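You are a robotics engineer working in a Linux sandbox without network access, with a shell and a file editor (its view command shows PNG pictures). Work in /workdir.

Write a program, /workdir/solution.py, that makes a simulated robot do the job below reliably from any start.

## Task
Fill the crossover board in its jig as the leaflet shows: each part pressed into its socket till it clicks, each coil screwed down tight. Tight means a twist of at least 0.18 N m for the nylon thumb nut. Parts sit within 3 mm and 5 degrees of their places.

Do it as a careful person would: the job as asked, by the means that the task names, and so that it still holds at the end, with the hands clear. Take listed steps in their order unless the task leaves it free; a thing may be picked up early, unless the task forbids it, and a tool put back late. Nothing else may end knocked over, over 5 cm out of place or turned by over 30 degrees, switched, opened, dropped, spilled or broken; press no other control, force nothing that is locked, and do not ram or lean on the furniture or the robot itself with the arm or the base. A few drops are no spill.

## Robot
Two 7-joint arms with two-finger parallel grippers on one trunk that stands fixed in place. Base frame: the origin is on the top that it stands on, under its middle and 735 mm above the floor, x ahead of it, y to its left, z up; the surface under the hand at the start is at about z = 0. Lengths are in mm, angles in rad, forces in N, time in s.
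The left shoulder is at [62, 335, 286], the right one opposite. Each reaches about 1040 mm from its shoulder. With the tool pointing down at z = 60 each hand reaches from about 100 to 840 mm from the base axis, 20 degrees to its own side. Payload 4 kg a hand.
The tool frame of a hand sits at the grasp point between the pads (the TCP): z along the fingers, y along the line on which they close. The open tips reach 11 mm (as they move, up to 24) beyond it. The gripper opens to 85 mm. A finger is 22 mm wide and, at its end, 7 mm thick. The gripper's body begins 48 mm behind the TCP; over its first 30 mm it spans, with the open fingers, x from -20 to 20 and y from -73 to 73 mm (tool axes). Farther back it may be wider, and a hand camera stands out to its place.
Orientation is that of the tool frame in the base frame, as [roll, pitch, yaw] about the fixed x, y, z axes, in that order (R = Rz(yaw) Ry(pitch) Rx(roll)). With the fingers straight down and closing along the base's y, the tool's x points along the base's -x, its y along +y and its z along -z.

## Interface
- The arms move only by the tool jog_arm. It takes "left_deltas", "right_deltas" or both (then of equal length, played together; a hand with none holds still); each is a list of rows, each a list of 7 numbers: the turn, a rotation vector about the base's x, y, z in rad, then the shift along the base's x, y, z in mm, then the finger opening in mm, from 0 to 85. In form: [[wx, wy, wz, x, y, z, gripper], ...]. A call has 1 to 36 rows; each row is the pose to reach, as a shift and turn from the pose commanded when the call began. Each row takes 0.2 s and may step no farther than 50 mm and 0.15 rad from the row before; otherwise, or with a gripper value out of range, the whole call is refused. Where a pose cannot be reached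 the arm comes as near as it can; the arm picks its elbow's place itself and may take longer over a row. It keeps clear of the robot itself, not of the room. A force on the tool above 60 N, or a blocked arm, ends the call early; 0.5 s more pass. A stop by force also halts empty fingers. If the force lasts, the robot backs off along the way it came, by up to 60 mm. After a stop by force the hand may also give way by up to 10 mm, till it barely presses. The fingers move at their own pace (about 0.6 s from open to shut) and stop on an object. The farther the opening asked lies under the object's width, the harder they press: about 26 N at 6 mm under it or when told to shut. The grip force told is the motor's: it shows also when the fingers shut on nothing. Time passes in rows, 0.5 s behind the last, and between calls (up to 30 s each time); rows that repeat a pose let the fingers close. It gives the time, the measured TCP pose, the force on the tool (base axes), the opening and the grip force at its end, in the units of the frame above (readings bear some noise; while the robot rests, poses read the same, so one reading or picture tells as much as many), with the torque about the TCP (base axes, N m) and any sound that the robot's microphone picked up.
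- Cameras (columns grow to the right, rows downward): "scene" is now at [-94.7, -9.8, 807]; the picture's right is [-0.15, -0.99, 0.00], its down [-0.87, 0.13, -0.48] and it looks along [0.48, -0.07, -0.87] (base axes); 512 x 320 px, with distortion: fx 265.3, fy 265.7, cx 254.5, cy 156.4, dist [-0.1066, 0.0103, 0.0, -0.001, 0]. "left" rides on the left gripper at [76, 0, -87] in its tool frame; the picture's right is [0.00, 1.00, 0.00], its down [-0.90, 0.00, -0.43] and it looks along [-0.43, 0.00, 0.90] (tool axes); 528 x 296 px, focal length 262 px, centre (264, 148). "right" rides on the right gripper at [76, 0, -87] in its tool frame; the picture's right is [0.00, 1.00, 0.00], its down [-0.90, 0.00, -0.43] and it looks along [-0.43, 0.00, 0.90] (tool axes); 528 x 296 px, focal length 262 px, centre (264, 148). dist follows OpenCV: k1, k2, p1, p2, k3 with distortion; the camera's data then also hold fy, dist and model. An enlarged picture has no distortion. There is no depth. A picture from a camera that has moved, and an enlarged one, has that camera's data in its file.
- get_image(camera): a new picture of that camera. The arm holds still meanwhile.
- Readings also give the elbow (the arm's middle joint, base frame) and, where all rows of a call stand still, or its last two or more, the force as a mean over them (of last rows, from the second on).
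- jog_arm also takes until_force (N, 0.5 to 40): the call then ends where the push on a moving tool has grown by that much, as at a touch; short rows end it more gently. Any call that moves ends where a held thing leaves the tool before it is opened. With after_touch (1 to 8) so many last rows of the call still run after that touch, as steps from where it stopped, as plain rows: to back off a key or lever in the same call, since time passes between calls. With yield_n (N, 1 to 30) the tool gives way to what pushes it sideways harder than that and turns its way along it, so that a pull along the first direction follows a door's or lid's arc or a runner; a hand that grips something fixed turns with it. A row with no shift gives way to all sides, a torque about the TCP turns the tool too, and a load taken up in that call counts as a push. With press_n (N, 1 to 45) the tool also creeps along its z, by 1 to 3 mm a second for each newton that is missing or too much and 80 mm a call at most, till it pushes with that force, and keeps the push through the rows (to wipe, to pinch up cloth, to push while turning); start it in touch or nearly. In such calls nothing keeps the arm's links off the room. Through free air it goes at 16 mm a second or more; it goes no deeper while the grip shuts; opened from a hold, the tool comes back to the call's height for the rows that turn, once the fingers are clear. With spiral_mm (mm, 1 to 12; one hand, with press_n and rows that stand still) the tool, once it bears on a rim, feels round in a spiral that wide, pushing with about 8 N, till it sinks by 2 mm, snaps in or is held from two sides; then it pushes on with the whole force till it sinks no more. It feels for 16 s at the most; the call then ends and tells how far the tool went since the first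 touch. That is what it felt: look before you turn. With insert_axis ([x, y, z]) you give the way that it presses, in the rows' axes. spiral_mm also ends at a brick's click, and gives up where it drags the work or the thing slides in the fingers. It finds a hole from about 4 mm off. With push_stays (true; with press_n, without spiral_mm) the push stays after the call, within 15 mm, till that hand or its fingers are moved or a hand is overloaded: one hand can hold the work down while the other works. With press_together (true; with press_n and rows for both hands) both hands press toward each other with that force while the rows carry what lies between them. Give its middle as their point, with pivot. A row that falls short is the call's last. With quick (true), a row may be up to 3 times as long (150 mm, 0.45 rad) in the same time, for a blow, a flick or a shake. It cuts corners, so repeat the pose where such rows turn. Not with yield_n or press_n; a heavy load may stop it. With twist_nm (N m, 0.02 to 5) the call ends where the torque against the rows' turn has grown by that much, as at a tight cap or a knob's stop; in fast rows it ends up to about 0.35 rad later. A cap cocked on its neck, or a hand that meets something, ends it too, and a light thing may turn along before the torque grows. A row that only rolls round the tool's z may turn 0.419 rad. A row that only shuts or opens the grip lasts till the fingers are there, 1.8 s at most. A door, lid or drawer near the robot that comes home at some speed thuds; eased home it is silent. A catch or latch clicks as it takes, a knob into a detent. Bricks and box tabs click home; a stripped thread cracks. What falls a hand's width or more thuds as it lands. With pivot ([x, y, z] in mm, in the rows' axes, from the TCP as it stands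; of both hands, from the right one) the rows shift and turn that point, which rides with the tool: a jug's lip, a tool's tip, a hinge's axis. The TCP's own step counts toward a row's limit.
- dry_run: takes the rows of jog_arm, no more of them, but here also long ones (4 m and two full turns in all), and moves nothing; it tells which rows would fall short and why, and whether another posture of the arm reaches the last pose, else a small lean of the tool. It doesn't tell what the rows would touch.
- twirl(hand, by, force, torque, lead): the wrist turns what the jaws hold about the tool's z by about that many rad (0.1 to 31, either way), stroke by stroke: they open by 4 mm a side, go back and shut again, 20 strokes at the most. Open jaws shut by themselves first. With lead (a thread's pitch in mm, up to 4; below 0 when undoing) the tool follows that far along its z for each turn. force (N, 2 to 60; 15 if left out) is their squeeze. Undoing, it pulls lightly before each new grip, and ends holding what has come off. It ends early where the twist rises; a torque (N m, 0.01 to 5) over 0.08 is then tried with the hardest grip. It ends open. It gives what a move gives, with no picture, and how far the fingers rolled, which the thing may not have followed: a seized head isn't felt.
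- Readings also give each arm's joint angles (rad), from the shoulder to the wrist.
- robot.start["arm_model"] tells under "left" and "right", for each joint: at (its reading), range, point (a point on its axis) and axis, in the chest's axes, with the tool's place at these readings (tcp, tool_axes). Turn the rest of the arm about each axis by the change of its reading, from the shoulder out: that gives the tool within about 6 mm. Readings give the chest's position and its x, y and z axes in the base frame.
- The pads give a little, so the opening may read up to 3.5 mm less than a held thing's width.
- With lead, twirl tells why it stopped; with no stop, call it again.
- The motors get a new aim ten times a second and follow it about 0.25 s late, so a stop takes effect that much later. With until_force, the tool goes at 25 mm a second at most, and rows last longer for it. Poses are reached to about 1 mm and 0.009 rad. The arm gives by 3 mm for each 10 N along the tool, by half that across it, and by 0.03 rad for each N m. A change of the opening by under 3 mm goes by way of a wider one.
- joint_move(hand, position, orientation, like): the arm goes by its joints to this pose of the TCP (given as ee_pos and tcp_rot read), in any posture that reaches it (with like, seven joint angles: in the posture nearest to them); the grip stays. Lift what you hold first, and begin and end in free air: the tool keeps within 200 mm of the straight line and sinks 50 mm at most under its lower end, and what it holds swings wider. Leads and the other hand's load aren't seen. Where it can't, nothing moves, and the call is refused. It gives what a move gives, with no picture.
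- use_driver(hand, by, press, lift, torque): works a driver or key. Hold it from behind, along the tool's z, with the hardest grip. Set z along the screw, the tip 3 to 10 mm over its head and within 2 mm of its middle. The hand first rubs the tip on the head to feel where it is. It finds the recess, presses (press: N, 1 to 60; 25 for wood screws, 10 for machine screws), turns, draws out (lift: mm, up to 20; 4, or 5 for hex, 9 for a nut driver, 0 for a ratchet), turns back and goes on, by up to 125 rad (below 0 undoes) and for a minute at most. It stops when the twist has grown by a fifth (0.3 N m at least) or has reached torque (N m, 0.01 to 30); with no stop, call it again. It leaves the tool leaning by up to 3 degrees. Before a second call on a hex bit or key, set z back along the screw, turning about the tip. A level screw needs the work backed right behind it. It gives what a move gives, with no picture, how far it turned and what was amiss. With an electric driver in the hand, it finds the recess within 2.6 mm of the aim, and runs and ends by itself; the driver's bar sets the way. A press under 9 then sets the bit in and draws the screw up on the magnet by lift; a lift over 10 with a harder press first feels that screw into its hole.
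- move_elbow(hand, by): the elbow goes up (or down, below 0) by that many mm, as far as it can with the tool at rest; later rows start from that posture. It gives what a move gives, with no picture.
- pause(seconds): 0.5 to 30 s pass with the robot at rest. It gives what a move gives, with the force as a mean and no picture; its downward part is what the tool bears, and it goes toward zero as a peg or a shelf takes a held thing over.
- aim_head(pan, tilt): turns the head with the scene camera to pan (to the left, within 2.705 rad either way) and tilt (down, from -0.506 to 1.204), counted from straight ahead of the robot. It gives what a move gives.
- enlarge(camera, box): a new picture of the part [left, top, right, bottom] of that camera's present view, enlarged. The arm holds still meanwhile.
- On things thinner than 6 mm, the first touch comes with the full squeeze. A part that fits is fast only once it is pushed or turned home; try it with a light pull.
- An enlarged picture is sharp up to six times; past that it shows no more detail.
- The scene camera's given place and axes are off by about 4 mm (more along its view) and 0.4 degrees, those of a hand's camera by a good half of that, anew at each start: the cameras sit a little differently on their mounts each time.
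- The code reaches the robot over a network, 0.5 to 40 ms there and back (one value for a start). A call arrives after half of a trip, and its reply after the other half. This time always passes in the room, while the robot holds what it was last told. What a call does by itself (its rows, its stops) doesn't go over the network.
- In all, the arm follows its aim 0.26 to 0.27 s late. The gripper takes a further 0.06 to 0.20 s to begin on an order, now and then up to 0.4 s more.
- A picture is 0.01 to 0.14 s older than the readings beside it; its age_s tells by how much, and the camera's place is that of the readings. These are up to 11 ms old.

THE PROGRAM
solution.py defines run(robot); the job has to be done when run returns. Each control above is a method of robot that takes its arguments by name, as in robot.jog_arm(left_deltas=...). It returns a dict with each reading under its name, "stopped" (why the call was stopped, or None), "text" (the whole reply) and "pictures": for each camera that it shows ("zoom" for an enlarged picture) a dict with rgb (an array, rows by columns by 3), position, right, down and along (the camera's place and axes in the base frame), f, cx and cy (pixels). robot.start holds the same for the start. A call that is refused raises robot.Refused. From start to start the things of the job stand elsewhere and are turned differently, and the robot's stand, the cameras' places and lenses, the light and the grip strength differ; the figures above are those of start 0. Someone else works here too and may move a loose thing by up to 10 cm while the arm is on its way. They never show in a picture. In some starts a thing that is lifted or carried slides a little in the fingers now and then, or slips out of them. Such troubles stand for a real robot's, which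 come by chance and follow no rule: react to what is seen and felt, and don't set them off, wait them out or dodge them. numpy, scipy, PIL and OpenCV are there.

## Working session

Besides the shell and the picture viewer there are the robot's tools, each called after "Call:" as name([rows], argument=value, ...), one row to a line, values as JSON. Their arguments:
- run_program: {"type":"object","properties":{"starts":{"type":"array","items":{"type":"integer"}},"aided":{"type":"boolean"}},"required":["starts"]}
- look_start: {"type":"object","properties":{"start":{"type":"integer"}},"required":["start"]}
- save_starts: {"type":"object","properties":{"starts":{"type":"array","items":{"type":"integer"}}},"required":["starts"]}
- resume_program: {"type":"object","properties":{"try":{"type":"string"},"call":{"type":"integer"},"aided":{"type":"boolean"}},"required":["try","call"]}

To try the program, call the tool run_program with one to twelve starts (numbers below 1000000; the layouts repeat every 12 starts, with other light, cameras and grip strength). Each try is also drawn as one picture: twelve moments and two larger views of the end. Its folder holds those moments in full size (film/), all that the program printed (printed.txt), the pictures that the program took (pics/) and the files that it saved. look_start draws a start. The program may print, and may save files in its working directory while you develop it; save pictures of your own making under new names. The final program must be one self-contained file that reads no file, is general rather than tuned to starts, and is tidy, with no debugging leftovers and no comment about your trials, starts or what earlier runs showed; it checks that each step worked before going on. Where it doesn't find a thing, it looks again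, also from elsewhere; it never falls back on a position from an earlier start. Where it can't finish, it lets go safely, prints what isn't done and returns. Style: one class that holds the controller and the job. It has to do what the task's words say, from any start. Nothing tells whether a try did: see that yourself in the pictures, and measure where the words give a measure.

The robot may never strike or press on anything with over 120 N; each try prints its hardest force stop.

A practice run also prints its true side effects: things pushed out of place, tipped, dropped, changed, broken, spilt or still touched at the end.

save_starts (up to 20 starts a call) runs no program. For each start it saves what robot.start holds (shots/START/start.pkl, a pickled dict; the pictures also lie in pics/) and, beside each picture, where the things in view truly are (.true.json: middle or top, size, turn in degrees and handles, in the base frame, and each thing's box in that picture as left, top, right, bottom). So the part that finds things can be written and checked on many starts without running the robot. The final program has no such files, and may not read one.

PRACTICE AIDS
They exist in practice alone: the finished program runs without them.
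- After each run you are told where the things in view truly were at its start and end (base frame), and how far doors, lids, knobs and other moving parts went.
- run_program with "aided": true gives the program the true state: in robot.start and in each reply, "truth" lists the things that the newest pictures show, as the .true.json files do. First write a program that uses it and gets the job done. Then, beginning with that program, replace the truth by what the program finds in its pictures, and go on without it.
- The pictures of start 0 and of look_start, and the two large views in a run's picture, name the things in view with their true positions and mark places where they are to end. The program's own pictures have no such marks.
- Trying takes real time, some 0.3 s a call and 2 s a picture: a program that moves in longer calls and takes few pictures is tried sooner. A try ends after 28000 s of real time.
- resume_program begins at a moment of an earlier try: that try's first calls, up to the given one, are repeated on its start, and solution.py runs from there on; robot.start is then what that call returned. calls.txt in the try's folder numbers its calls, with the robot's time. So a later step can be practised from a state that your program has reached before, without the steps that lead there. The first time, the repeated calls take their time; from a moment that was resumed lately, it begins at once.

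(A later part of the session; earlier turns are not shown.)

```bash
cd /workdir && cat src/30_plan.py src/50_robot.py
```

```text
# ---------------------------------------------------------------- grips

def pinches(name, up):
    """Where fingers can close on a part that has this direction up: line, width, middle, contact points and their area."""
    kind, half = KINDS[name], KINDS[name].half

    def face(a, b, reach_a, reach_b):
        ticks = [(np.arange(n) + 0.5) * 2 * reach / n - reach for reach in (reach_a, reach_b) for n in [int(1.5 * reach)]]
        points = np.array([s * a + t * b for s, t in product(*ticks)])
        return points, 4 * reach_a * reach_b / len(points)

    if kind.is_round:
        level = unit(np.cross(Z, up)) if abs(up[2]) < 0.99 else X
        ways = [(way, 2 * half[0], 0 * Z, *face(np.cross(Z, way), Z, 3.5, half[2])) for way in turn(2, np.arange(0, 180, 15) * DEG) @ level]
    else:
        ways = [(X, 2 * half[0], 0 * Z, *face(Y, Z, half[1], half[2])), (Y, 2 * half[1], 0 * Z, *face(X, Z, half[0], half[2]))]
    if kind.pitch:
        tips = np.vstack([face(X, Y, 2.5, 2.5)[0] + side * kind.pitch / 2 * X for side in (1, -1)])
        ways.append((Z, 2 * half[2] + PIN_LENGTH, -PIN_LENGTH / 2 * Z, tips, 4.2))
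    else:
        ways.append((Z, 2 * half[2], 0 * Z, *face(X, Y, 0.7 * half[0], 0.7 * half[0])))
    return [way for way in ways if abs(way[0] @ up) < 0.56]


def grips_on(name, T):
    """Tool poses that grip a part where it lies, with the width gripped and how poor each grip is."""
    R, poses, widths, costs = T[:3, :3], [], [], []
    aside, height = (a.ravel() for a in np.meshgrid(np.arange(-21, 21.1, 1.5), (1.4, 3.5, 6, 9, 13.5)))
    for (way, width, middle, points, cell), tilt, flip in product(pinches(name, R[2]), range(-60, 61, 12), (1, -1)):
        y, centre, tip = flip * R @ way, placed(T, [middle])[0], tip_reach(width)
        z = spin(tilt * DEG * y) @ unit(y * y[2] - Z)
        x = np.cross(y, z)
        corner = 11 * abs(x[2]) + (width / 2 + 9) * abs(y[2])
        depth = (max(lowest(name, T), 0) + height + corner - centre[2] - aside * x[2]) / z[2]
        across, along = points @ R.T @ x - aside[:, None], points @ R.T @ z - depth[:, None]
        area = cell * ((np.abs(across) < 11) & (along < 0) & (along > -36)).sum(1)
        enough = 0.85 * cell * len(points) if KINDS[name].bore and not way[2] else 110
        good = area >= (0.65 * enough if KINDS[name].bore else 36)
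        poses.append(pose(centre + np.outer(aside, x) + np.outer(depth - tip, z), np.stack([x, y, z], 1))[good])
        widths.append(np.full(good.sum(), width))
        costs.append((2.5 * np.maximum(1 - area / enough, 0) * (2 if KINDS[name].bore else 1) + 1.5 * (1 + z[2]) + abs(tilt) / 100
                      + 0.015 * np.abs(aside) + 0.03 * height + 2 * abs(y[2]) + 1.5 * way[2])[good])
    return np.vstack(poses), np.concatenate(widths), np.concatenate(costs)


def backed(T, by):
    """Tool poses drawn back along their own z."""
    return shifted(T, -np.multiply.outer(by, T[:3, 2]))


def clear_of_each_other(giver, width, taker, thickness, margin):
    """Whether the taker can come in and close, and the giver can open and leave. Poses are in the part's frame."""
    tests = ((giver, width, taker, thickness), (giver, width, backed(taker, [0, 10, 25, 55]), thickness + 8),
             (taker, thickness, backed(giver, [0, 10, 25, 55]), width + 9))
    for portion, least in ((0, margin), (1, margin + 7)):
        for still, still_opening, moving, opening in tests:
            points = placed(inverse(still) @ moving, hand_skin(round(opening))[portion])
            if clearance(hand_solids(round(still_opening)), points, least + 0.1, -np.inf).min() < least:
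                return False
    return True


def takeovers(name, giver, width, margin=1.7, least_cover=6.4):
    """The deepest grips on a part's top end that keep clear of the giver's grip. Poses are in the part's frame."""
    kind, found = KINDS[name], []
    thickness, height = 2 * kind.half[1:]
    covers = np.arange(min(height - 4, 19), least_cover, -0.55)
    for roll in np.arctan2(giver[1, 1], giver[0, 1]) + np.arange(4) * 90 * DEG if kind.is_round else (0, np.pi):
        takers = pose(np.outer(height / 2 - covers + tip_reach(thickness), Z), turn(2, roll) @ axes(-Z, X))
        if clear_of_each_other(giver, width, takers[-1], thickness, margin):
            k = bisect_left(takers[:-1], True, key=lambda taker: clear_of_each_other(giver, width, taker, thickness, margin))
            found.append(Record(T=takers[k], width=thickness, cost=25 / covers[k]))
    return sorted(found, key=lambda grip: grip.cost)


def meeting_poses(hand, giver, taker):
    """Poses of a part at which this hand might give it to the other, for two grips in the part's frame."""
    middle = giver[:3, 2] + taker[:3, 2]
    frame = axes(giver[:3, 2] - taker[:3, 2], middle if np.linalg.norm(middle) > 0.1 else giver[:3, 0])
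    level = axes(-Y if hand == "left" else Y, -Z)
    turns = np.array([turn(2, yaw * DEG) @ turn(0, pitch * DEG) @ level @ turn(2, roll * DEG) @ frame.T
                      for yaw, pitch, roll in product((-40, -20, 0, 20, 40), (-15, 0, 15), range(-180, 180, 20))])
    turns = turns[np.maximum(turns[:, 2] @ giver[:3, 2], turns[:, 2] @ taker[:3, 2]) < 0.1]
    return pose(np.array(list(product((330, 400, 460), (-70, 0, 70), (90, 125, 170))))[:, None], turns).reshape(-1, 4, 4)


def openness(solids, places):
    """How freely a hand can get at places on the bench."""
    return sum(np.minimum(distance_to(solids, places + z * Z), enough) for z, enough in ((0, 50), (70, 100), (140, 110)))


def hopeless(name, grips):
    """Infinite for grips from which a part can't be mounted: on its ends, or on a nut from the side."""
    return np.where((np.abs(grips[:, 2, 1]) > 0.5) | (name == "thumb nut") & (np.abs(grips[:, 2, 2]) < 0.99), np.inf, 0)


def flat_side(name, grips):
    """The share of the direction to the wrist, in a part's frame, that may point up when the part lies flat."""
    kind = KINDS[name]
    return -grips[..., :3, 2] * ([0, 0, 1] if kind.bore else [1, 1, 0] if kind.is_round else [0, 1, 0])


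def can_lay_flat(name, grips):
    return np.linalg.norm(flat_side(name, grips), axis=-1) > 0.65


def resting_side(name, grip, up):
    """The side of a part to turn up for putting it down: a flat one if the grip allows, else the one nearest to the given."""
    if can_lay_flat(name, grip):
        return unit(flat_side(name, grip))
    if KINDS[name].is_round and abs(up[2]) < 0.7:
        return unit(up * [1, 1, 0])
    return np.sign(up) * np.eye(3)[np.abs(up).argmax()]


# ---------------------------------------------------------------- the controller and the job

class Job:
    """Drives the robot through the job. A step that fails raises RuntimeError and is tried anew."""

    def __init__(self, robot):
        self.robot, self.now = robot, robot.start
        self.arms = {hand: arm_of(robot.start["arm_model"][hand], robot.start["chest position"]) for hand in HANDS}
        self.grip = dict.fromkeys(HANDS, 85)
        self.load = dict.fromkeys(HANDS)
        self.mounts = {"left": HAND_CAMERA, "right": HAND_CAMERA, "scene": np.eye(4)}
        self.board = self.leaflet = self.head = None
        self.trunk = trunk_solids(self.arms.values())
        self.fixtures, self.things, self.mounted, self.leads, self.failed_grips, self.to_do = [], [], [], [], [], []
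        self.has_dropped = False

    # ------------------------------------------------------------ readings

    def call(self, control, **arguments):
        try:
            reply = getattr(self.robot, control)(**arguments)
        except self.robot.Refused as refusal:
            raise RuntimeError(f"{control} was refused: {refusal}") from None
        if "left_ee_pos" in reply:
            self.now = reply
        for hand, load in self.load.items():
            if load and self.now[hand + "_opening"] < self.grip[hand] + 2.5:
                self.miss(self.load_pose(hand)[:3, 3])
                self.load[hand] = None
                raise RuntimeError(f"the {load.name} slipped out of the {hand} hand")
        return reply

    def miss(self, place):
        """Note that a part has fallen down here, to be looked for."""
        self.leads.append(place * [1, 1, 0])
        self.has_dropped = True

    def tool(self, hand):
        return pose(self.now[hand + "_ee_pos"], Rotation.from_euler("xyz", self.now[hand + "_tcp_rot"]).as_matrix())

    def joints(self, hand):
        return np.array(self.now[hand + "_joint angles"])

    def opening(self, hand):
        return min(85, max(0, round(self.now[hand + "_opening"])))

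    def load_pose(self, hand):
        return self.tool(hand) @ self.load[hand].T

    def present_grip(self, hand):
        return Record(T=inverse(self.load[hand].T), width=self.load[hand].width)

    # ------------------------------------------------------------ what is in the way

    def arm_solids(self, hand):
        return limb_solids(forward(self.arms[hand], self.joints(hand))[0]) + moved(self.tool(hand), hand_solids(self.opening(hand)))

    def load_solids(self, hand):
        return part_solids(self.load[hand].name, self.load_pose(hand)) if self.load[hand] else []

    def standing_solids(self):
        """The trunk, the board as filled so far, what stands round it, and the desk to the right of the bench."""
        solids = self.trunk + [s for thing in self.fixtures + self.mounted for s in part_solids(thing.name, thing.T)]
        if self.board is not None:
            solids += board_solids(self.board) + [block((-600, 600), (-BENCH_HALF_WIDTH - 30, -1200), (-20, 200), self.board)]
        return solids + (leaflet_solids(self.leaflet) if self.leaflet is not None else [])

    def obstacles(self, without=None):
        solids = self.standing_solids()
        for thing in self.things:
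            if thing is not without:
                radius = 32 if thing.colour == "coil" else 21
                solids += part_solids(thing.name, thing.T) if thing.name else [solid(pose(thing.place), (radius, radius, 12), True)]
        return solids

    def room(self, hand, poses, solids, opening=None, load=None):
        """The least room for the hand at these poses: of its fingers and load, and of all behind them less a margin."""
        fingers, body = hand_skin(self.grip[hand] if opening is None else opening)
        if load:
            fingers = np.vstack([fingers] + [skin(s, 9) for s in part_solids(load.name, load.T)])
        return min(clearance(solids, placed(poses, fingers), floor=-3).min(), clearance(solids, placed(poses, body), 26).min() - 6)

    def limb_room(self, hand, q, solids):
        places = forward(self.arms[hand], q)[0]
        others = [s for s in solids if np.linalg.norm(s.T[:2, 3] - self.arms[hand].base[:2]) > 1]
        return clearance(others, limb_points(places), 100).min() - LIMB_RADIUS

    # ------------------------------------------------------------ moving

    def rows(self, hand, path, openings=None):
        T = self.tool(hand)
        turns = spin_of(path[:, :3, :3] @ T[:3, :3].T)
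        for before, vector in zip(turns, turns[1:]):
            if np.linalg.norm(vector - before) > np.pi:
                vector -= 2 * np.pi * unit(vector)
        return np.c_[turns, path[:, :3, 3] - T[:3, 3], openings or [self.grip[hand]] * len(path)].tolist()

    def jog(self, hand, path, openings=None, **options):
        """Run through up to 36 poses. Unless the options ask for a stop, one is a failure."""
        reply = self.call("jog_arm", **{hand + "_deltas": self.rows(hand, np.asarray(path), openings)}, **options)
        if reply["stopped"] and (not options or "left the tool" in reply["stopped"]):
            raise RuntimeError(f"the {hand} hand was stopped: {reply['stopped']}")
        return reply

    def slide(self, hand, T, step=40.0, **options):
        return self.jog(hand, straight(self.tool(hand), T, step)[:36], **options)

    def settle(self, hand, T, within=0.45):
        """Go straight to a pose nearby and correct what is amiss."""
        for _ in range(4):
            self.jog(hand, [*straight(self.tool(hand), T, 20), T])
            distance, angle = gap(self.tool(hand), T)
            if distance < within and angle < within / 50:
                return
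        if distance > 2 + within:
            raise RuntimeError(f"the {hand} hand doesn't reach its pose")

    def set_grip(self, hand, opening):
        self.grip[hand] = int(np.clip(round(opening), 0, 85))
        return self.jog(hand, [self.tool(hand)])

    def falls_short(self, hand, path):
        return f"{hand} hand would fall short" in self.call("dry_run", **{hand + "_deltas": self.rows(hand, path)})

    def raise_elbow(self, hand):
        arm = self.arms[hand]
        q, strain = posture(arm, self.tool(hand))
        sag = forward(arm, q)[0][3, 2] - forward(arm, self.joints(hand))[0][3, 2]
        if np.isfinite(strain) and sag > 14:
            self.call("move_elbow", hand=hand, by=float(sag))

    def route(self, hand, stations):
        """Joint angles and tool poses, a row apart, on the way by the joints through these poses."""
        arm, start = self.arms[hand], self.tool(hand)
        goals, strain = posture(arm, np.array(stations))
        if not np.isfinite(strain).all():
            return None
        here, strain = posture(arm, start)
        here = here if np.isfinite(strain) and abs(here[6] - self.joints(hand)[6]) < 2 else self.joints(hand)
        q = np.vstack([np.linspace(a, b, 600) for a, b in zip([here, *goals], goals)])
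        T = forward(arm, q)[1]
        effort = np.maximum(np.linalg.norm(np.diff(T[:, :3, 3], axis=0), axis=1) / 40,
                            np.linalg.norm(spin_of(T[1:, :3, :3] @ np.swapaxes(T[:-1, :3, :3], 1, 2)), axis=1) / 0.12).cumsum()
        picks = np.searchsorted(effort, np.linspace(0, effort[-1], int(effort[-1]) + 2)[1:-1])
        return np.vstack([q[picks], goals[-1:]]), np.concatenate([T[picks], stations[-1][None]])

    def travel(self, hand, goal):
        """Go to a pose through free air, over what is in the way."""
        start, solids = self.tool(hand), self.obstacles() + self.arm_solids(other(hand)) + self.load_solids(other(hand))
        ends = np.array([start, goal])

        def leeway(q, poses):
            return min(self.room(hand, poses, solids, load=self.load[hand]), self.limb_room(hand, q, solids) + 8)

        at_ends, ways = leeway(posture(self.arms[hand], ends)[0], ends), []
        for height, hub in DETOURS:
            up, over = ([shifted(T, (height - T[2, 3]) * Z)] if height > T[2, 3] + 5 else [] for T in ends)
            if route := self.route(hand, up + ([self.outward(hand, *hub)] if hub else []) + over + [goal]):
                ways.append((leeway(*route), route))
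                if ways[-1][0] >= min(14, at_ends - 0.5) or len(ways) > 7 and ways[-1][0] >= min(6, at_ends - 0.5):
                    break
        room, route = max(ways, key=lambda way: way[0], default=(-np.inf, None))
        if room < min(3, at_ends - 3):
            raise RuntimeError(f"the {hand} hand finds no free way")
        self.follow(hand, *route)

    def follow(self, hand, q, path):
        while len(path):
            count = min(len(path), 36)
            while count and self.falls_short(hand, path[:count]):
                count //= 2
            if count:
                self.jog(hand, path[:count])
            else:
                count = min(len(path), 6)
                T = path[count - 1]
                self.call("joint_move", hand=hand, position=T[:3, 3].tolist(), like=q[count - 1].tolist(),
                          orientation=Rotation.from_matrix(T[:3, :3]).as_euler("xyz").tolist())
            self.raise_elbow(hand)
            q, path = q[count:], path[count:]

    def outward(self, hand, bearing, reach, height):
        """The pose with the tool down at a bearing from the shoulder, counted toward the hand's own side."""
        R = turn(2, bearing * DEG * (1 if hand == "left" else -1))
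        return pose(self.arms[hand].base * [1, 1, 0] + R @ [reach, 0, height], R @ axes(-Z, X))

    def rest_pose(self, hand):
        return self.outward(hand, 66, 400, 300)

    def resting_solids(self, hand):
        q, _ = posture(self.arms[hand], self.rest_pose(hand))
        return limb_solids(forward(self.arms[hand], q)[0]) + moved(self.rest_pose(hand), hand_solids(85))

    def park(self, hand):
        if gap(self.tool(hand), self.rest_pose(hand))[0] > 20:
            self.travel(hand, self.rest_pose(hand))

    # ------------------------------------------------------------ pictures

    def picture(self, camera, box):
        shot = self.call("enlarge", camera=camera, box=[int(round(edge)) for edge in box])["pictures"]["zoom"]
        if camera == "scene":
            given = self.head = pose(shot["position"], axes(shot["along"], shot["right"]))
            blinds = self.trunk + self.arm_solids("left") + self.arm_solids("right")
        else:
            given = self.tool(camera)
            blinds = moved(given, finger_solids(self.opening(camera))) + self.arm_solids(other(camera)) + self.trunk
        return new_view(shot["rgb"], shot["f"], (shot["cx"], shot["cy"]), given @ self.mounts[camera], blinds)

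    def close_up(self, camera, point, span):
        """An enlarged picture that shows about this many mm from left to right round a point."""
        shot = self.robot.start["pictures"][camera]
        T = self.tool(camera) @ self.mounts[camera] if camera in HANDS else self.head
        whole, size = new_view(None, shot["f"], (shot["cx"], shot["cy"]), T), np.array(shot["rgb"].shape[1::-1])
        half = size / 2 * np.clip(span * pixels_per_mm(whole, point) / size[0], 1 / 6, 1)
        middle = np.clip(project(whole, point), half, size - half)
        return self.picture(camera, [*(middle - half), *(middle + half)])

    def viewpoint(self, hand, point, distance, slant, views=(), without=None, twist=0):
        """An easy, free pose from which the hand's camera sees a point at about this slant, and not as these views do."""
        mount, solids = self.mounts[hand], self.obstacles(without) + self.resting_solids(other(hand))
        R = np.repeat(LOOKING_DOWN, len(SIGHT_LINES), axis=0)
        sight = (R @ mount[:3, :3] @ np.tile(SIGHT_LINES, (len(LOOKING_DOWN), 1))[..., None])[..., 0]
        eyes = point - distance * sight
        poses = pose(eyes - R @ mount[:3, 3], R)
        q, cost = posture(self.arms[hand], poses)
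        cost += 3 * np.abs(np.arccos(-sight[:, 2]) - slant * DEG) + 0.5 * np.abs(q - self.joints(hand)).max(1) + 2 * (1 + R[:, 2, 2])
        for view in views:
            cost += 5 * np.maximum(40 * DEG - np.arccos(np.clip(sight @ unit(point - view.T[:3, 3]), -1, 1)), 0)
            cost += 4 * np.maximum(twist * DEG - np.arccos(np.clip(R[:, :, 1] @ view.T[:3, 0], -1, 1)), 0)
        halo = np.broadcast_to(point + 12 * np.array([X, -X, Y, -Y, 0 * X]) + 6 * Z, (len(eyes), 5, 3))
        screens = [s for s in solids if 0 < distance_to([s], point) < distance]
        cost += hidden(screens, halo, eyes[:, None]) @ [0.7, 0.7, 0.7, 0.7, 4] + np.linalg.norm(point - self.arms[hand].shoulder) / 250
        for k in np.argsort(cost)[:min(400, np.isfinite(cost).sum())]:
            if self.room(hand, poses[k], solids) > 16 and self.limb_room(hand, q[k], solids) > 20:
                return Record(hand=hand, T=poses[k], cost=cost[k])
        return Record(hand=hand, T=None, cost=np.inf)

    def look(self, hand, point, distance, slant, span, views=(), without=None, twist=0):
        viewpoint = self.viewpoint(hand, point, distance, slant, views, without, twist)
        if viewpoint.T is None:
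            raise RuntimeError(f"the {hand} camera has no view of {np.round(point)}")
        self.travel(hand, viewpoint.T)
        return self.close_up(hand, point, span)
```

```bash
cd /workdir && cat src/52_find.py src/54_plan.py
```

```text
    # ------------------------------------------------------------ finding things

    def scene_plan(self):
        """The bench as the head sees it, with the arms swung aside."""
        for hand in HANDS:
            self.park(hand)
        middle = -170 if self.board is None else self.board[1, 3]
        self.call("aim_head", pan=float(middle / 1700), tilt=1.1)
        tiles = [self.picture("scene", (x, y, x + 184, y + 115)) for y in (102, 35, 170) for x in (164, 0, 328)]
        return plan_view(tiles, (-120, 780), (middle - 650, middle + 650), 10)

    def note_standing(self, plan):
        """Note the leaflet, the racks and the cartons."""
        covered = silhouette(plan, plan.blinds + board_solids(self.board))
        if self.leaflet is None:
            self.leaflet = find_leaflet(plan, covered)
        if self.leaflet is not None:
            plan.blinds += leaflet_solids(self.leaflet)
        for found in find_wooden(plan, covered | silhouette(plan, plan.blinds)):
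            same = [old for old in self.fixtures if gap(old.T, found.T)[0] < 100]
            if self.on_bench(found.T[:3, 3])[0] and all(found.score > old.score for old in same):
                self.fixtures = [old for old in self.fixtures if not any(old is s for s in same)] + [found]

    def on_bench(self, places):
        local = np.abs(placed(inverse(self.board), np.reshape(places, (-1, 3))))
        return (local[:, 1] < BENCH_HALF_WIDTH - 15) & (local[:, 0] < 375)

    def in_the_open(self, places, margin=0.0):
        """Whether places lie on the bench and not under the leaflet, in a carton or in the robot."""
        solids = self.trunk + [s for thing in self.fixtures if thing.name == "carton" for s in part_solids(thing.name, thing.T)]
        if self.leaflet is not None:
            solids.append(block(*np.stack([LEAFLET.min(0), LEAFLET.max(0)], 1), self.leaflet))
        return self.on_bench(places) & (distance_to(solids, np.reshape(places, (-1, 3))) > margin)

    def note_spots(self, plan):
        """Note the spots that may be loose parts. Gives the pixels in which they could be seen."""
        solids = plan.blinds + board_solids(self.board)[1 if self.has_dropped else 0:] + (leaflet_solids(self.leaflet) if self.leaflet is not None else [])
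        solids += [s for thing in self.fixtures + self.mounted if thing.name != "rack" for s in part_solids(thing.name, thing.T)]
        covered = cv2.dilate(silhouette(plan, solids).astype(np.uint8), np.ones((5, 5))) > 0
        for spot in spots_in(plan, covered):
            same = [thing for thing in self.things if np.linalg.norm((thing.place - spot.place)[:2]) < (26 if spot.colour == "coil" else 17)
                    and set(names_for(thing.colour)) & set(names_for(spot.colour))]
            for thing in same:
                thing.strength = max(thing.strength, spot.strength)
            if not same and self.in_the_open(spot.place)[0]:
                self.things.append(spot)
        return cv2.erode((plan.seen & ~covered).astype(np.uint8), np.ones((15, 15)), borderValue=0)

    def find_the_board(self):
        """Find the board, and learn from its rings how the cameras sit."""
        plan = self.scene_plan()
        self.board = find_board(plan)
        if self.board is None:
            raise RuntimeError("the board isn't in sight")
        self.note_standing(plan)
        middle = placed(self.board, [(-20, 0, 0)])[0]
        views = {"scene": [self.close_up("scene", middle, 380)]}
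        for hand in HANDS:
            self.park(other(hand))
            views[hand] = []
            for _ in range(3):
                views[hand].append(self.look(hand, middle, 240, 27, 290, views[hand], twist=75))
        sightings = [(camera, view, find_rings(view, self.board)) for camera in views for view in views[camera]]
        if any(sum(np.isfinite(rings[:, 0]).sum() > 7 for camera, _, rings in sightings if camera == hand) < 2 for hand in HANDS):
            raise RuntimeError("the sockets aren't in sight")
        self.board, corrections = calibrate(sightings, self.board)
        self.mounts = {camera: mount @ corrections[camera] for camera, mount in self.mounts.items()}
        self.leaflet, self.fixtures = None, []

    def survey(self, everywhere=False):
        """Look over the bench with the head, and with the hands where the head doesn't see, or everywhere."""
        places = placed(self.board, [(x, y, 10 - SOCKET_LEVEL) for x in range(-330, 210, 15) for y in range(-540, 541, 15)])
        plan = self.scene_plan()
        self.note_standing(plan)
        seen = self.note_spots(plan)
        unseen = places[self.in_the_open(places, 25) & (distance_to(board_solids(self.board), places) > 25)]
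        unseen = unseen if everywhere else unseen[sample(seen, project(plan, unseen)[None])[0] == 0]
        for _ in range(12 if everywhere else 3):
            near = np.linalg.norm(unseen[:, None] - unseen, axis=-1) < 150
            if not len(unseen) or near.sum(1).max() < 45:
                break
            cluster = near[near.sum(1).argmax()]
            plan, seen = self.scan(unseen[cluster].mean(0))
            covered = sample(seen, project(plan, unseen)[None])[0] > 0
            unseen = unseen[~covered & ~cluster] if covered[cluster].mean() < 0.5 else unseen[~covered]

    def scan(self, point, distance=390):
        """Look for things round a point with a hand's camera."""
        hand = self.looking_hand(point, distance, 0)
        self.park(other(hand))
        self.travel(hand, self.viewpoint(hand, point, distance, 0).T)
        tiles = [self.picture(hand, (x, y, x + 300, y + 168)) for y in (0, 128) for x in (0, 228)]
        plan = plan_view(tiles, *((middle - 0.8 * distance, middle + 0.8 * distance) for middle in point[:2]), 10)
        self.note_standing(plan)
        return plan, self.note_spots(plan)

    def looking_hand(self, point, distance, slant, without=None):
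        costs = {hand: self.viewpoint(hand, point, distance, slant, without=without).cost for hand in HANDS if not self.load[hand]}
        if not np.isfinite(min(costs.values(), default=np.inf)):
            raise RuntimeError(f"no camera has a view of {np.round(point)}")
        return min(costs, key=costs.get)

    def forget(self, thing):
        self.things = [kept for kept in self.things if kept is not thing]

    def levels_at(self, place):
        """The heights of the surfaces on which a part near this place may lie."""
        tops = [(part_solids(rack.name, rack.T)[0], 2 * rack.T[2, 3]) for rack in self.fixtures if rack.name == "rack"]
        tops += [(board_solids(self.board)[0], level) for level in (SOCKET_LEVEL - SOCKET_HEIGHT, SOCKET_LEVEL)]
        depths = [(-distance_to([solid(s.T, s.half + 99 * Z)], place), level) for s, level in tops]
        return [0] * all(depth < 15 for depth, _ in depths) + [level for depth, level in depths if depth > -5]

    def examine(self, spot):
        """Look at a spot from two sides. It becomes a measured part, or is forgotten."""
        views = []
        try:
            hand = self.looking_hand(spot.place, 200, 22, spot)
            self.park(other(hand))
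            for _ in range(2):
                views.append(self.look(hand, spot.place, 200, 22, 175 if spot.colour == "coil" else 135, views, spot))
                views[-1].blinds += self.standing_solids()
        finally:
            spot.strength -= 1
            if len(views) == 2 or spot.strength < -1:
                self.forget(spot)
        taken = [part_solids(thing.name, thing.T)[0] for thing in self.things + self.mounted if thing.name]
        for fit in identify(views, spot, self.levels_at(spot.place), taken):
            colour = KINDS[fit.name].colour
            for thing in self.things:
                explained = thing.colour in ("white", "grey", colour) or colour == "coil"
                if not thing.name and explained and distance_to(part_solids(fit.name, fit.T), thing.place) < 2:
                    self.forget(thing)
            self.things.append(Record(name=fit.name, T=fit.T, colour=colour, place=fit.T[:3, 3], strength=2, failures=spot.failures))

    # ------------------------------------------------------------ planning

    def free_grips(self, hand, thing, dislike):
        """The grips on a thing that this hand can take and lift, the best first. dislike gives a cost for grips in the thing's frame."""
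        arm, solids = self.arms[hand], self.obstacles(thing) + self.resting_solids(other(hand))
        poses, widths, costs = grips_on(thing.name, thing.T)
        q, strain = posture(arm, poses)
        strain += 0.4 * posture(arm, shifted(poses, -APPROACH * poses[:, :3, 2]))[1] + 0.12 * np.abs(q[:, 6])
        for T in self.failed_grips:
            strain += 1.2 * ((np.linalg.norm(poses[:, :3, 3] - T[:3, 3], axis=1) < 15) & (poses[:, :3, 0] @ T[:3, 0] > 0.96))
        plays, margins, extras = np.array(GRIP_PLAYS).T
        costs = (costs + strain + dislike(thing.name, inverse(thing.T) @ poses))[:, None] + extras
        order = np.argsort(costs, axis=None)[:np.isfinite(costs).sum()]
        near = [s for s in solids if distance_to([s], thing.place) < 90]
        body = np.vstack([skin(s, 9) for s in part_solids(thing.name, thing.T)])
        touching, blocked = min(clearance(near, body, floor=-99).min(), 1), {}
        for k, option in zip(*np.unravel_index(order, costs.shape)):
            T, opening, turned = poses[k], round(widths[k] + 2 * plays[option]), poses[k, :3, :3].tobytes()
            if blocked.get(turned, 0) > 12 or clearance(near, placed(T, hand_skin(opening)[0]), 4, -3).min() < margins[option]:
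                continue
            way_in = min(self.room(hand, backed(T, [0, 12, 28, APPROACH]), solids, opening), self.room(hand, T, solids, round(widths[k])))
            if way_in < margins[option] or self.limb_room(hand, q[k], solids) < 10:
                blocked[turned] = blocked.get(turned, 0) + (1 if way_in > -12 else 5)
                continue
            for way in (Z, -T[:3, 2]):
                lifts = np.outer([5, 14, 28, 45], way)
                if (clearance(near, body + lifts[:, None]).min() > touching - 1.5 and np.isfinite(posture(arm, shifted(T, lifts[-1]))[1])
                        and self.room(hand, shifted(T, lifts), solids, round(widths[k])) >= margins[option]):
                    yield Record(hand=hand, T=inverse(thing.T) @ T, width=widths[k], opening=opening, lift=lifts[-1], cost=costs[k, option])
                    break

    def seating(self, hand, name, grip, target):
        """The easiest free tool pose at which a grip (in the part's frame) has the part at its target, or None."""
        kind, arm, solids = KINDS[name], self.arms[hand], self.obstacles() + self.resting_solids(other(hand))
        turns = turn(2, np.arange(0, 360, 15 if kind.bore else 360 if kind.keyed else 180) * DEG)
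        parts = target @ pose(R=np.vstack([turns, turns @ turn(0, np.pi)]) if kind.bore else turns)
        poses = parts @ grip.T
        q, cost = posture(arm, poses)
        twist = -q[:, 6] * arm.sign[6] - (STROKE / 2 if name == "thumb nut" else 0)
        cost += 0.3 * posture(arm, shifted(poses, 45 * Z))[1] + 0.15 * np.abs(twist)
        cost[poses[:, 2, 2] > (-0.99 if name == "thumb nut" else -0.3)] = np.inf
        for k in np.argsort(cost)[:np.isfinite(cost).sum()]:
            T = shifted(poses[k], 3 * Z)
            ways = np.vstack([shifted(T, np.outer([0, 20, 45], Z)), backed(T, [15, 30, 50])])
            if self.room(hand, ways, solids, round(grip.width + 7)) > 2 and self.limb_room(hand, q[k], solids) > 10:
                return Record(T=poses[k], part=parts[k], cost=cost[k])
        return None

    def meeting(self, hand, giver, taker):
        """The easiest free pose of the part for a handover from this hand, or None."""
        parts, solids = meeting_poses(hand, giver.T, taker.T), self.obstacles()
        hands, grips = (hand, other(hand)), (giver, taker)
        postures = [posture(self.arms[h], parts @ grip.T) for h, grip in zip(hands, grips)]
        over_board = distance_to(board_solids(self.board)[:1], parts[:, :3, 3] * [1, 1, 0]) < 40
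        cost = sum(strain + 0.05 * np.abs(q[:, 6]) for q, strain in postures) + parts[:, 2, 3] / 120 + 0.5 * over_board
        for k in np.argsort(cost)[:min(250, np.isfinite(cost).sum())]:
            ways = [parts[k] @ np.vstack([backed(giver.T, [0, 70]), backed(giver.T, 70) @ pose(np.outer([45, -45], Y))]),
                    parts[k] @ backed(taker.T, [0, APPROACH])]
            limbs = [limb_solids(forward(self.arms[h], q[k])[0]) for h, (q, _) in zip(hands, postures)]
            if all(self.room(h, way, solids + limb, 50) > 12 and self.limb_room(h, q[k], solids + limb) > 20 and posture(self.arms[h], way)[1].max() < 2
                   for h, way, limb, (q, _) in zip(hands, ways, limbs[::-1], postures)):
                return Record(T=parts[k], cost=cost[k])
        return None

    def handover_plan(self, hand, name, giver, takers, target):
        """Which of these grips the other hand takes the part over with, and where, so that it can seat it; or None."""
        plans = []
        for taker in takers[:2]:
            seat = self.seating(other(hand), name, taker, target)
            meeting = seat and self.meeting(hand, giver, taker)
            if meeting:
                plans.append(Record(taker=taker, T=meeting.T, cost=taker.cost + seat.cost + 0.5 * meeting.cost - 2))
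        return min(plans, key=lambda plan: plan.cost, default=None)

    def grip_to_finish(self, hand, thing, target):
        """The best grip of this hand from which the thing gets to its target without being put down, or None."""
        best, tried, name = None, {}, thing.name
        if not KINDS[name].bore and not np.isfinite(posture(self.arms[other(hand)], target @ pose(28 * Z, turn(2, np.array([0, np.pi])) @ axes(-Z, X)))[1]).any():
            return None
        for grip in islice(self.free_grips(hand, thing, hopeless), 600):
            if best and grip.cost > best.cost - best.sequel + 0.8 or sum(tried.values()) > 14:
                break
            turned = np.round(grip.T[:3, :3], 2).tobytes()
            if tried.get(turned, 0) > (0 if KINDS[name].bore else 1):
                continue
            takers = [] if KINDS[name].bore else takeovers(name, grip.T, grip.width)
            if not KINDS[name].bore and not takers:
                continue
            tried[turned] = tried.get(turned, 0) + 1
            sequel = self.handover_plan(hand, name, grip, takers, target) if takers else self.seating(hand, name, grip, target)
            if sequel and (best is None or grip.cost + sequel.cost < best.cost):
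                best, grip.sequel, grip.cost = grip, sequel.cost, grip.cost + sequel.cost
        return best

    def grip_to_move(self, thing):
        """The best grip for putting a thing somewhere else, or None."""
        grips = [grip for hand in HANDS for grip in islice(self.free_grips(hand, thing, lambda *grips: 3.0 * ~can_lay_flat(*grips)), 1)]
        return min(grips, key=lambda grip: grip.cost, default=None)

    def parking_place(self, hand):
        """The tool's and the load's pose for putting it down in the open, so that it can be mounted from there."""
        name, grip, arm = self.load[hand].name, self.present_grip(hand), self.arms[hand]
        solids = self.obstacles() + self.resting_solids(other(hand))
        up = resting_side(name, grip.T, self.load_pose(hand)[2, :3])
        level = pose(R=axes(up, grip.T[:3, 1]).T)
        points = [skin(s, 5) for s in part_solids(name)] + [placed(grip.T, hand_skin(round(grip.width))[0])]
        level = shifted(level, -placed(level, np.vstack(points))[:, 2].min() * Z)
        places = placed(self.board, [(x, y, -SOCKET_LEVEL) for x in range(-220, 200, 15) for y in range(-420, 421, 15)]) * [1, 1, 0]
        places = places[self.in_the_open(places)]
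        reach = np.array([np.linalg.norm((places - a.shoulder)[:, :2], axis=1) for a in self.arms.values()])
        cost = (np.maximum(np.abs(reach - 470) - 150, 0).sum(0) / 60 + np.linalg.norm(places - self.tool(hand)[:3, 3], axis=1) / 500
                - np.minimum(distance_to(solids, places + 4 * Z), 80) / 12 - openness(solids, places + 4 * Z) / 30)
        best = np.argsort(cost)[:60]
        parts = (pose(places[best, None], turn(2, np.arange(0, 360, 20) * DEG)) @ level).reshape(-1, 4, 4)
        q, strain = posture(arm, parts @ grip.T)
        cost = np.repeat(cost[best], 18) + strain + posture(arm, shifted(parts @ grip.T, 40 * Z))[1] + 0.2 * np.abs(q[:, 6])
        target, choices = next((T for kind, T in self.to_do if kind == name), None), []
        for k in np.argsort(cost)[:np.isfinite(cost).sum()]:
            T, thing = parts[k] @ grip.T, Record(name=name, T=parts[k], place=parts[k, :3, 3])
            if any(gap(part, parts[k])[0] < 40 and gap(part, parts[k])[1] < 1 for _, part in choices):
                continue
            if self.room(hand, backed(T, [0, APPROACH]), solids, round(grip.width + 16)) > 2 and self.limb_room(hand, q[k], solids) > 10:
                choices.append((T, parts[k]))
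                if target is None or not can_lay_flat(name, grip.T) or any(self.grip_to_finish(h, thing, target) for h in HANDS):
                    return choices[-1]
                if len(choices) == 5:
                    break
        if not choices:
            raise RuntimeError(f"there is no free spot for the {name}")
        return choices[0]

    def drag_plan(self, thing):
        """A pose at which shut fingers bear on a part's top, and a free shift that gets the part into the open; or None."""
        solids, tip = self.obstacles(thing), tip_reach(0)
        body = np.vstack([skin(s, 9) for s in part_solids(thing.name, thing.T)])
        touching, shifts = min(clearance(solids, body, floor=-99).min(), 1), grid_of(150, 15)
        gain = openness(solids, thing.place + shifts) - np.linalg.norm(shifts, axis=1) / 6
        better = [shifts[k] for k in np.argsort(-gain) if gain[k] > gain[len(gain) // 2] + 8 and self.in_the_open(thing.place + shifts[k], 20)[0]]
        ways = [way for by in better for way in [np.linspace(0 * by, by, 9)] if clearance(solids, body + way[:, None], floor=-99).min() > touching - 1.5]
        R = np.array([spin(tilt * DEG * turn(2, way * DEG) @ X) @ turn(2, yaw * DEG) @ axes(-Z, X)
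                      for tilt, way in [(0, 0), *product((10, 20, 30), range(0, 360, 30))] for yaw in range(0, 360, 15)])
        corners = np.c_[np.clip(-6 * R[:, 2, :2], -1, 1) * [9, 5], np.full(len(R), tip)]
        poses = pose(thing.place + extent(thing.name, thing.T[2, :3]) * Z - (R @ corners[..., None])[..., 0], R)
        plans = []
        for hand in HANDS:
            q, strain = posture(self.arms[hand], poses)
            for k in np.nonzero(np.isfinite(strain))[0]:
                room = self.room(hand, backed(poses[k], [0, 25, APPROACH]), solids, 0)
                if room > 1 and self.limb_room(hand, q[k], solids) > 10:
                    plans.append(Record(hand=hand, T=poses[k], room=min(room, 10), cost=strain[k] + 5 * (1 + R[k, 2, 2]) - min(room, 10) / 4))
        for way, plan in product(ways[:20], sorted(plans, key=lambda plan: plan.cost)[:20]):
            path = np.vstack([shifted(plan.T, way), shifted(backed(plan.T, APPROACH), way[-1:])])
            if self.room(plan.hand, path, solids, 0) > 0.7 * plan.room and np.isfinite(posture(self.arms[plan.hand], path)[1]).all():
                plan.by = way[-1]
                return plan
        return None
```

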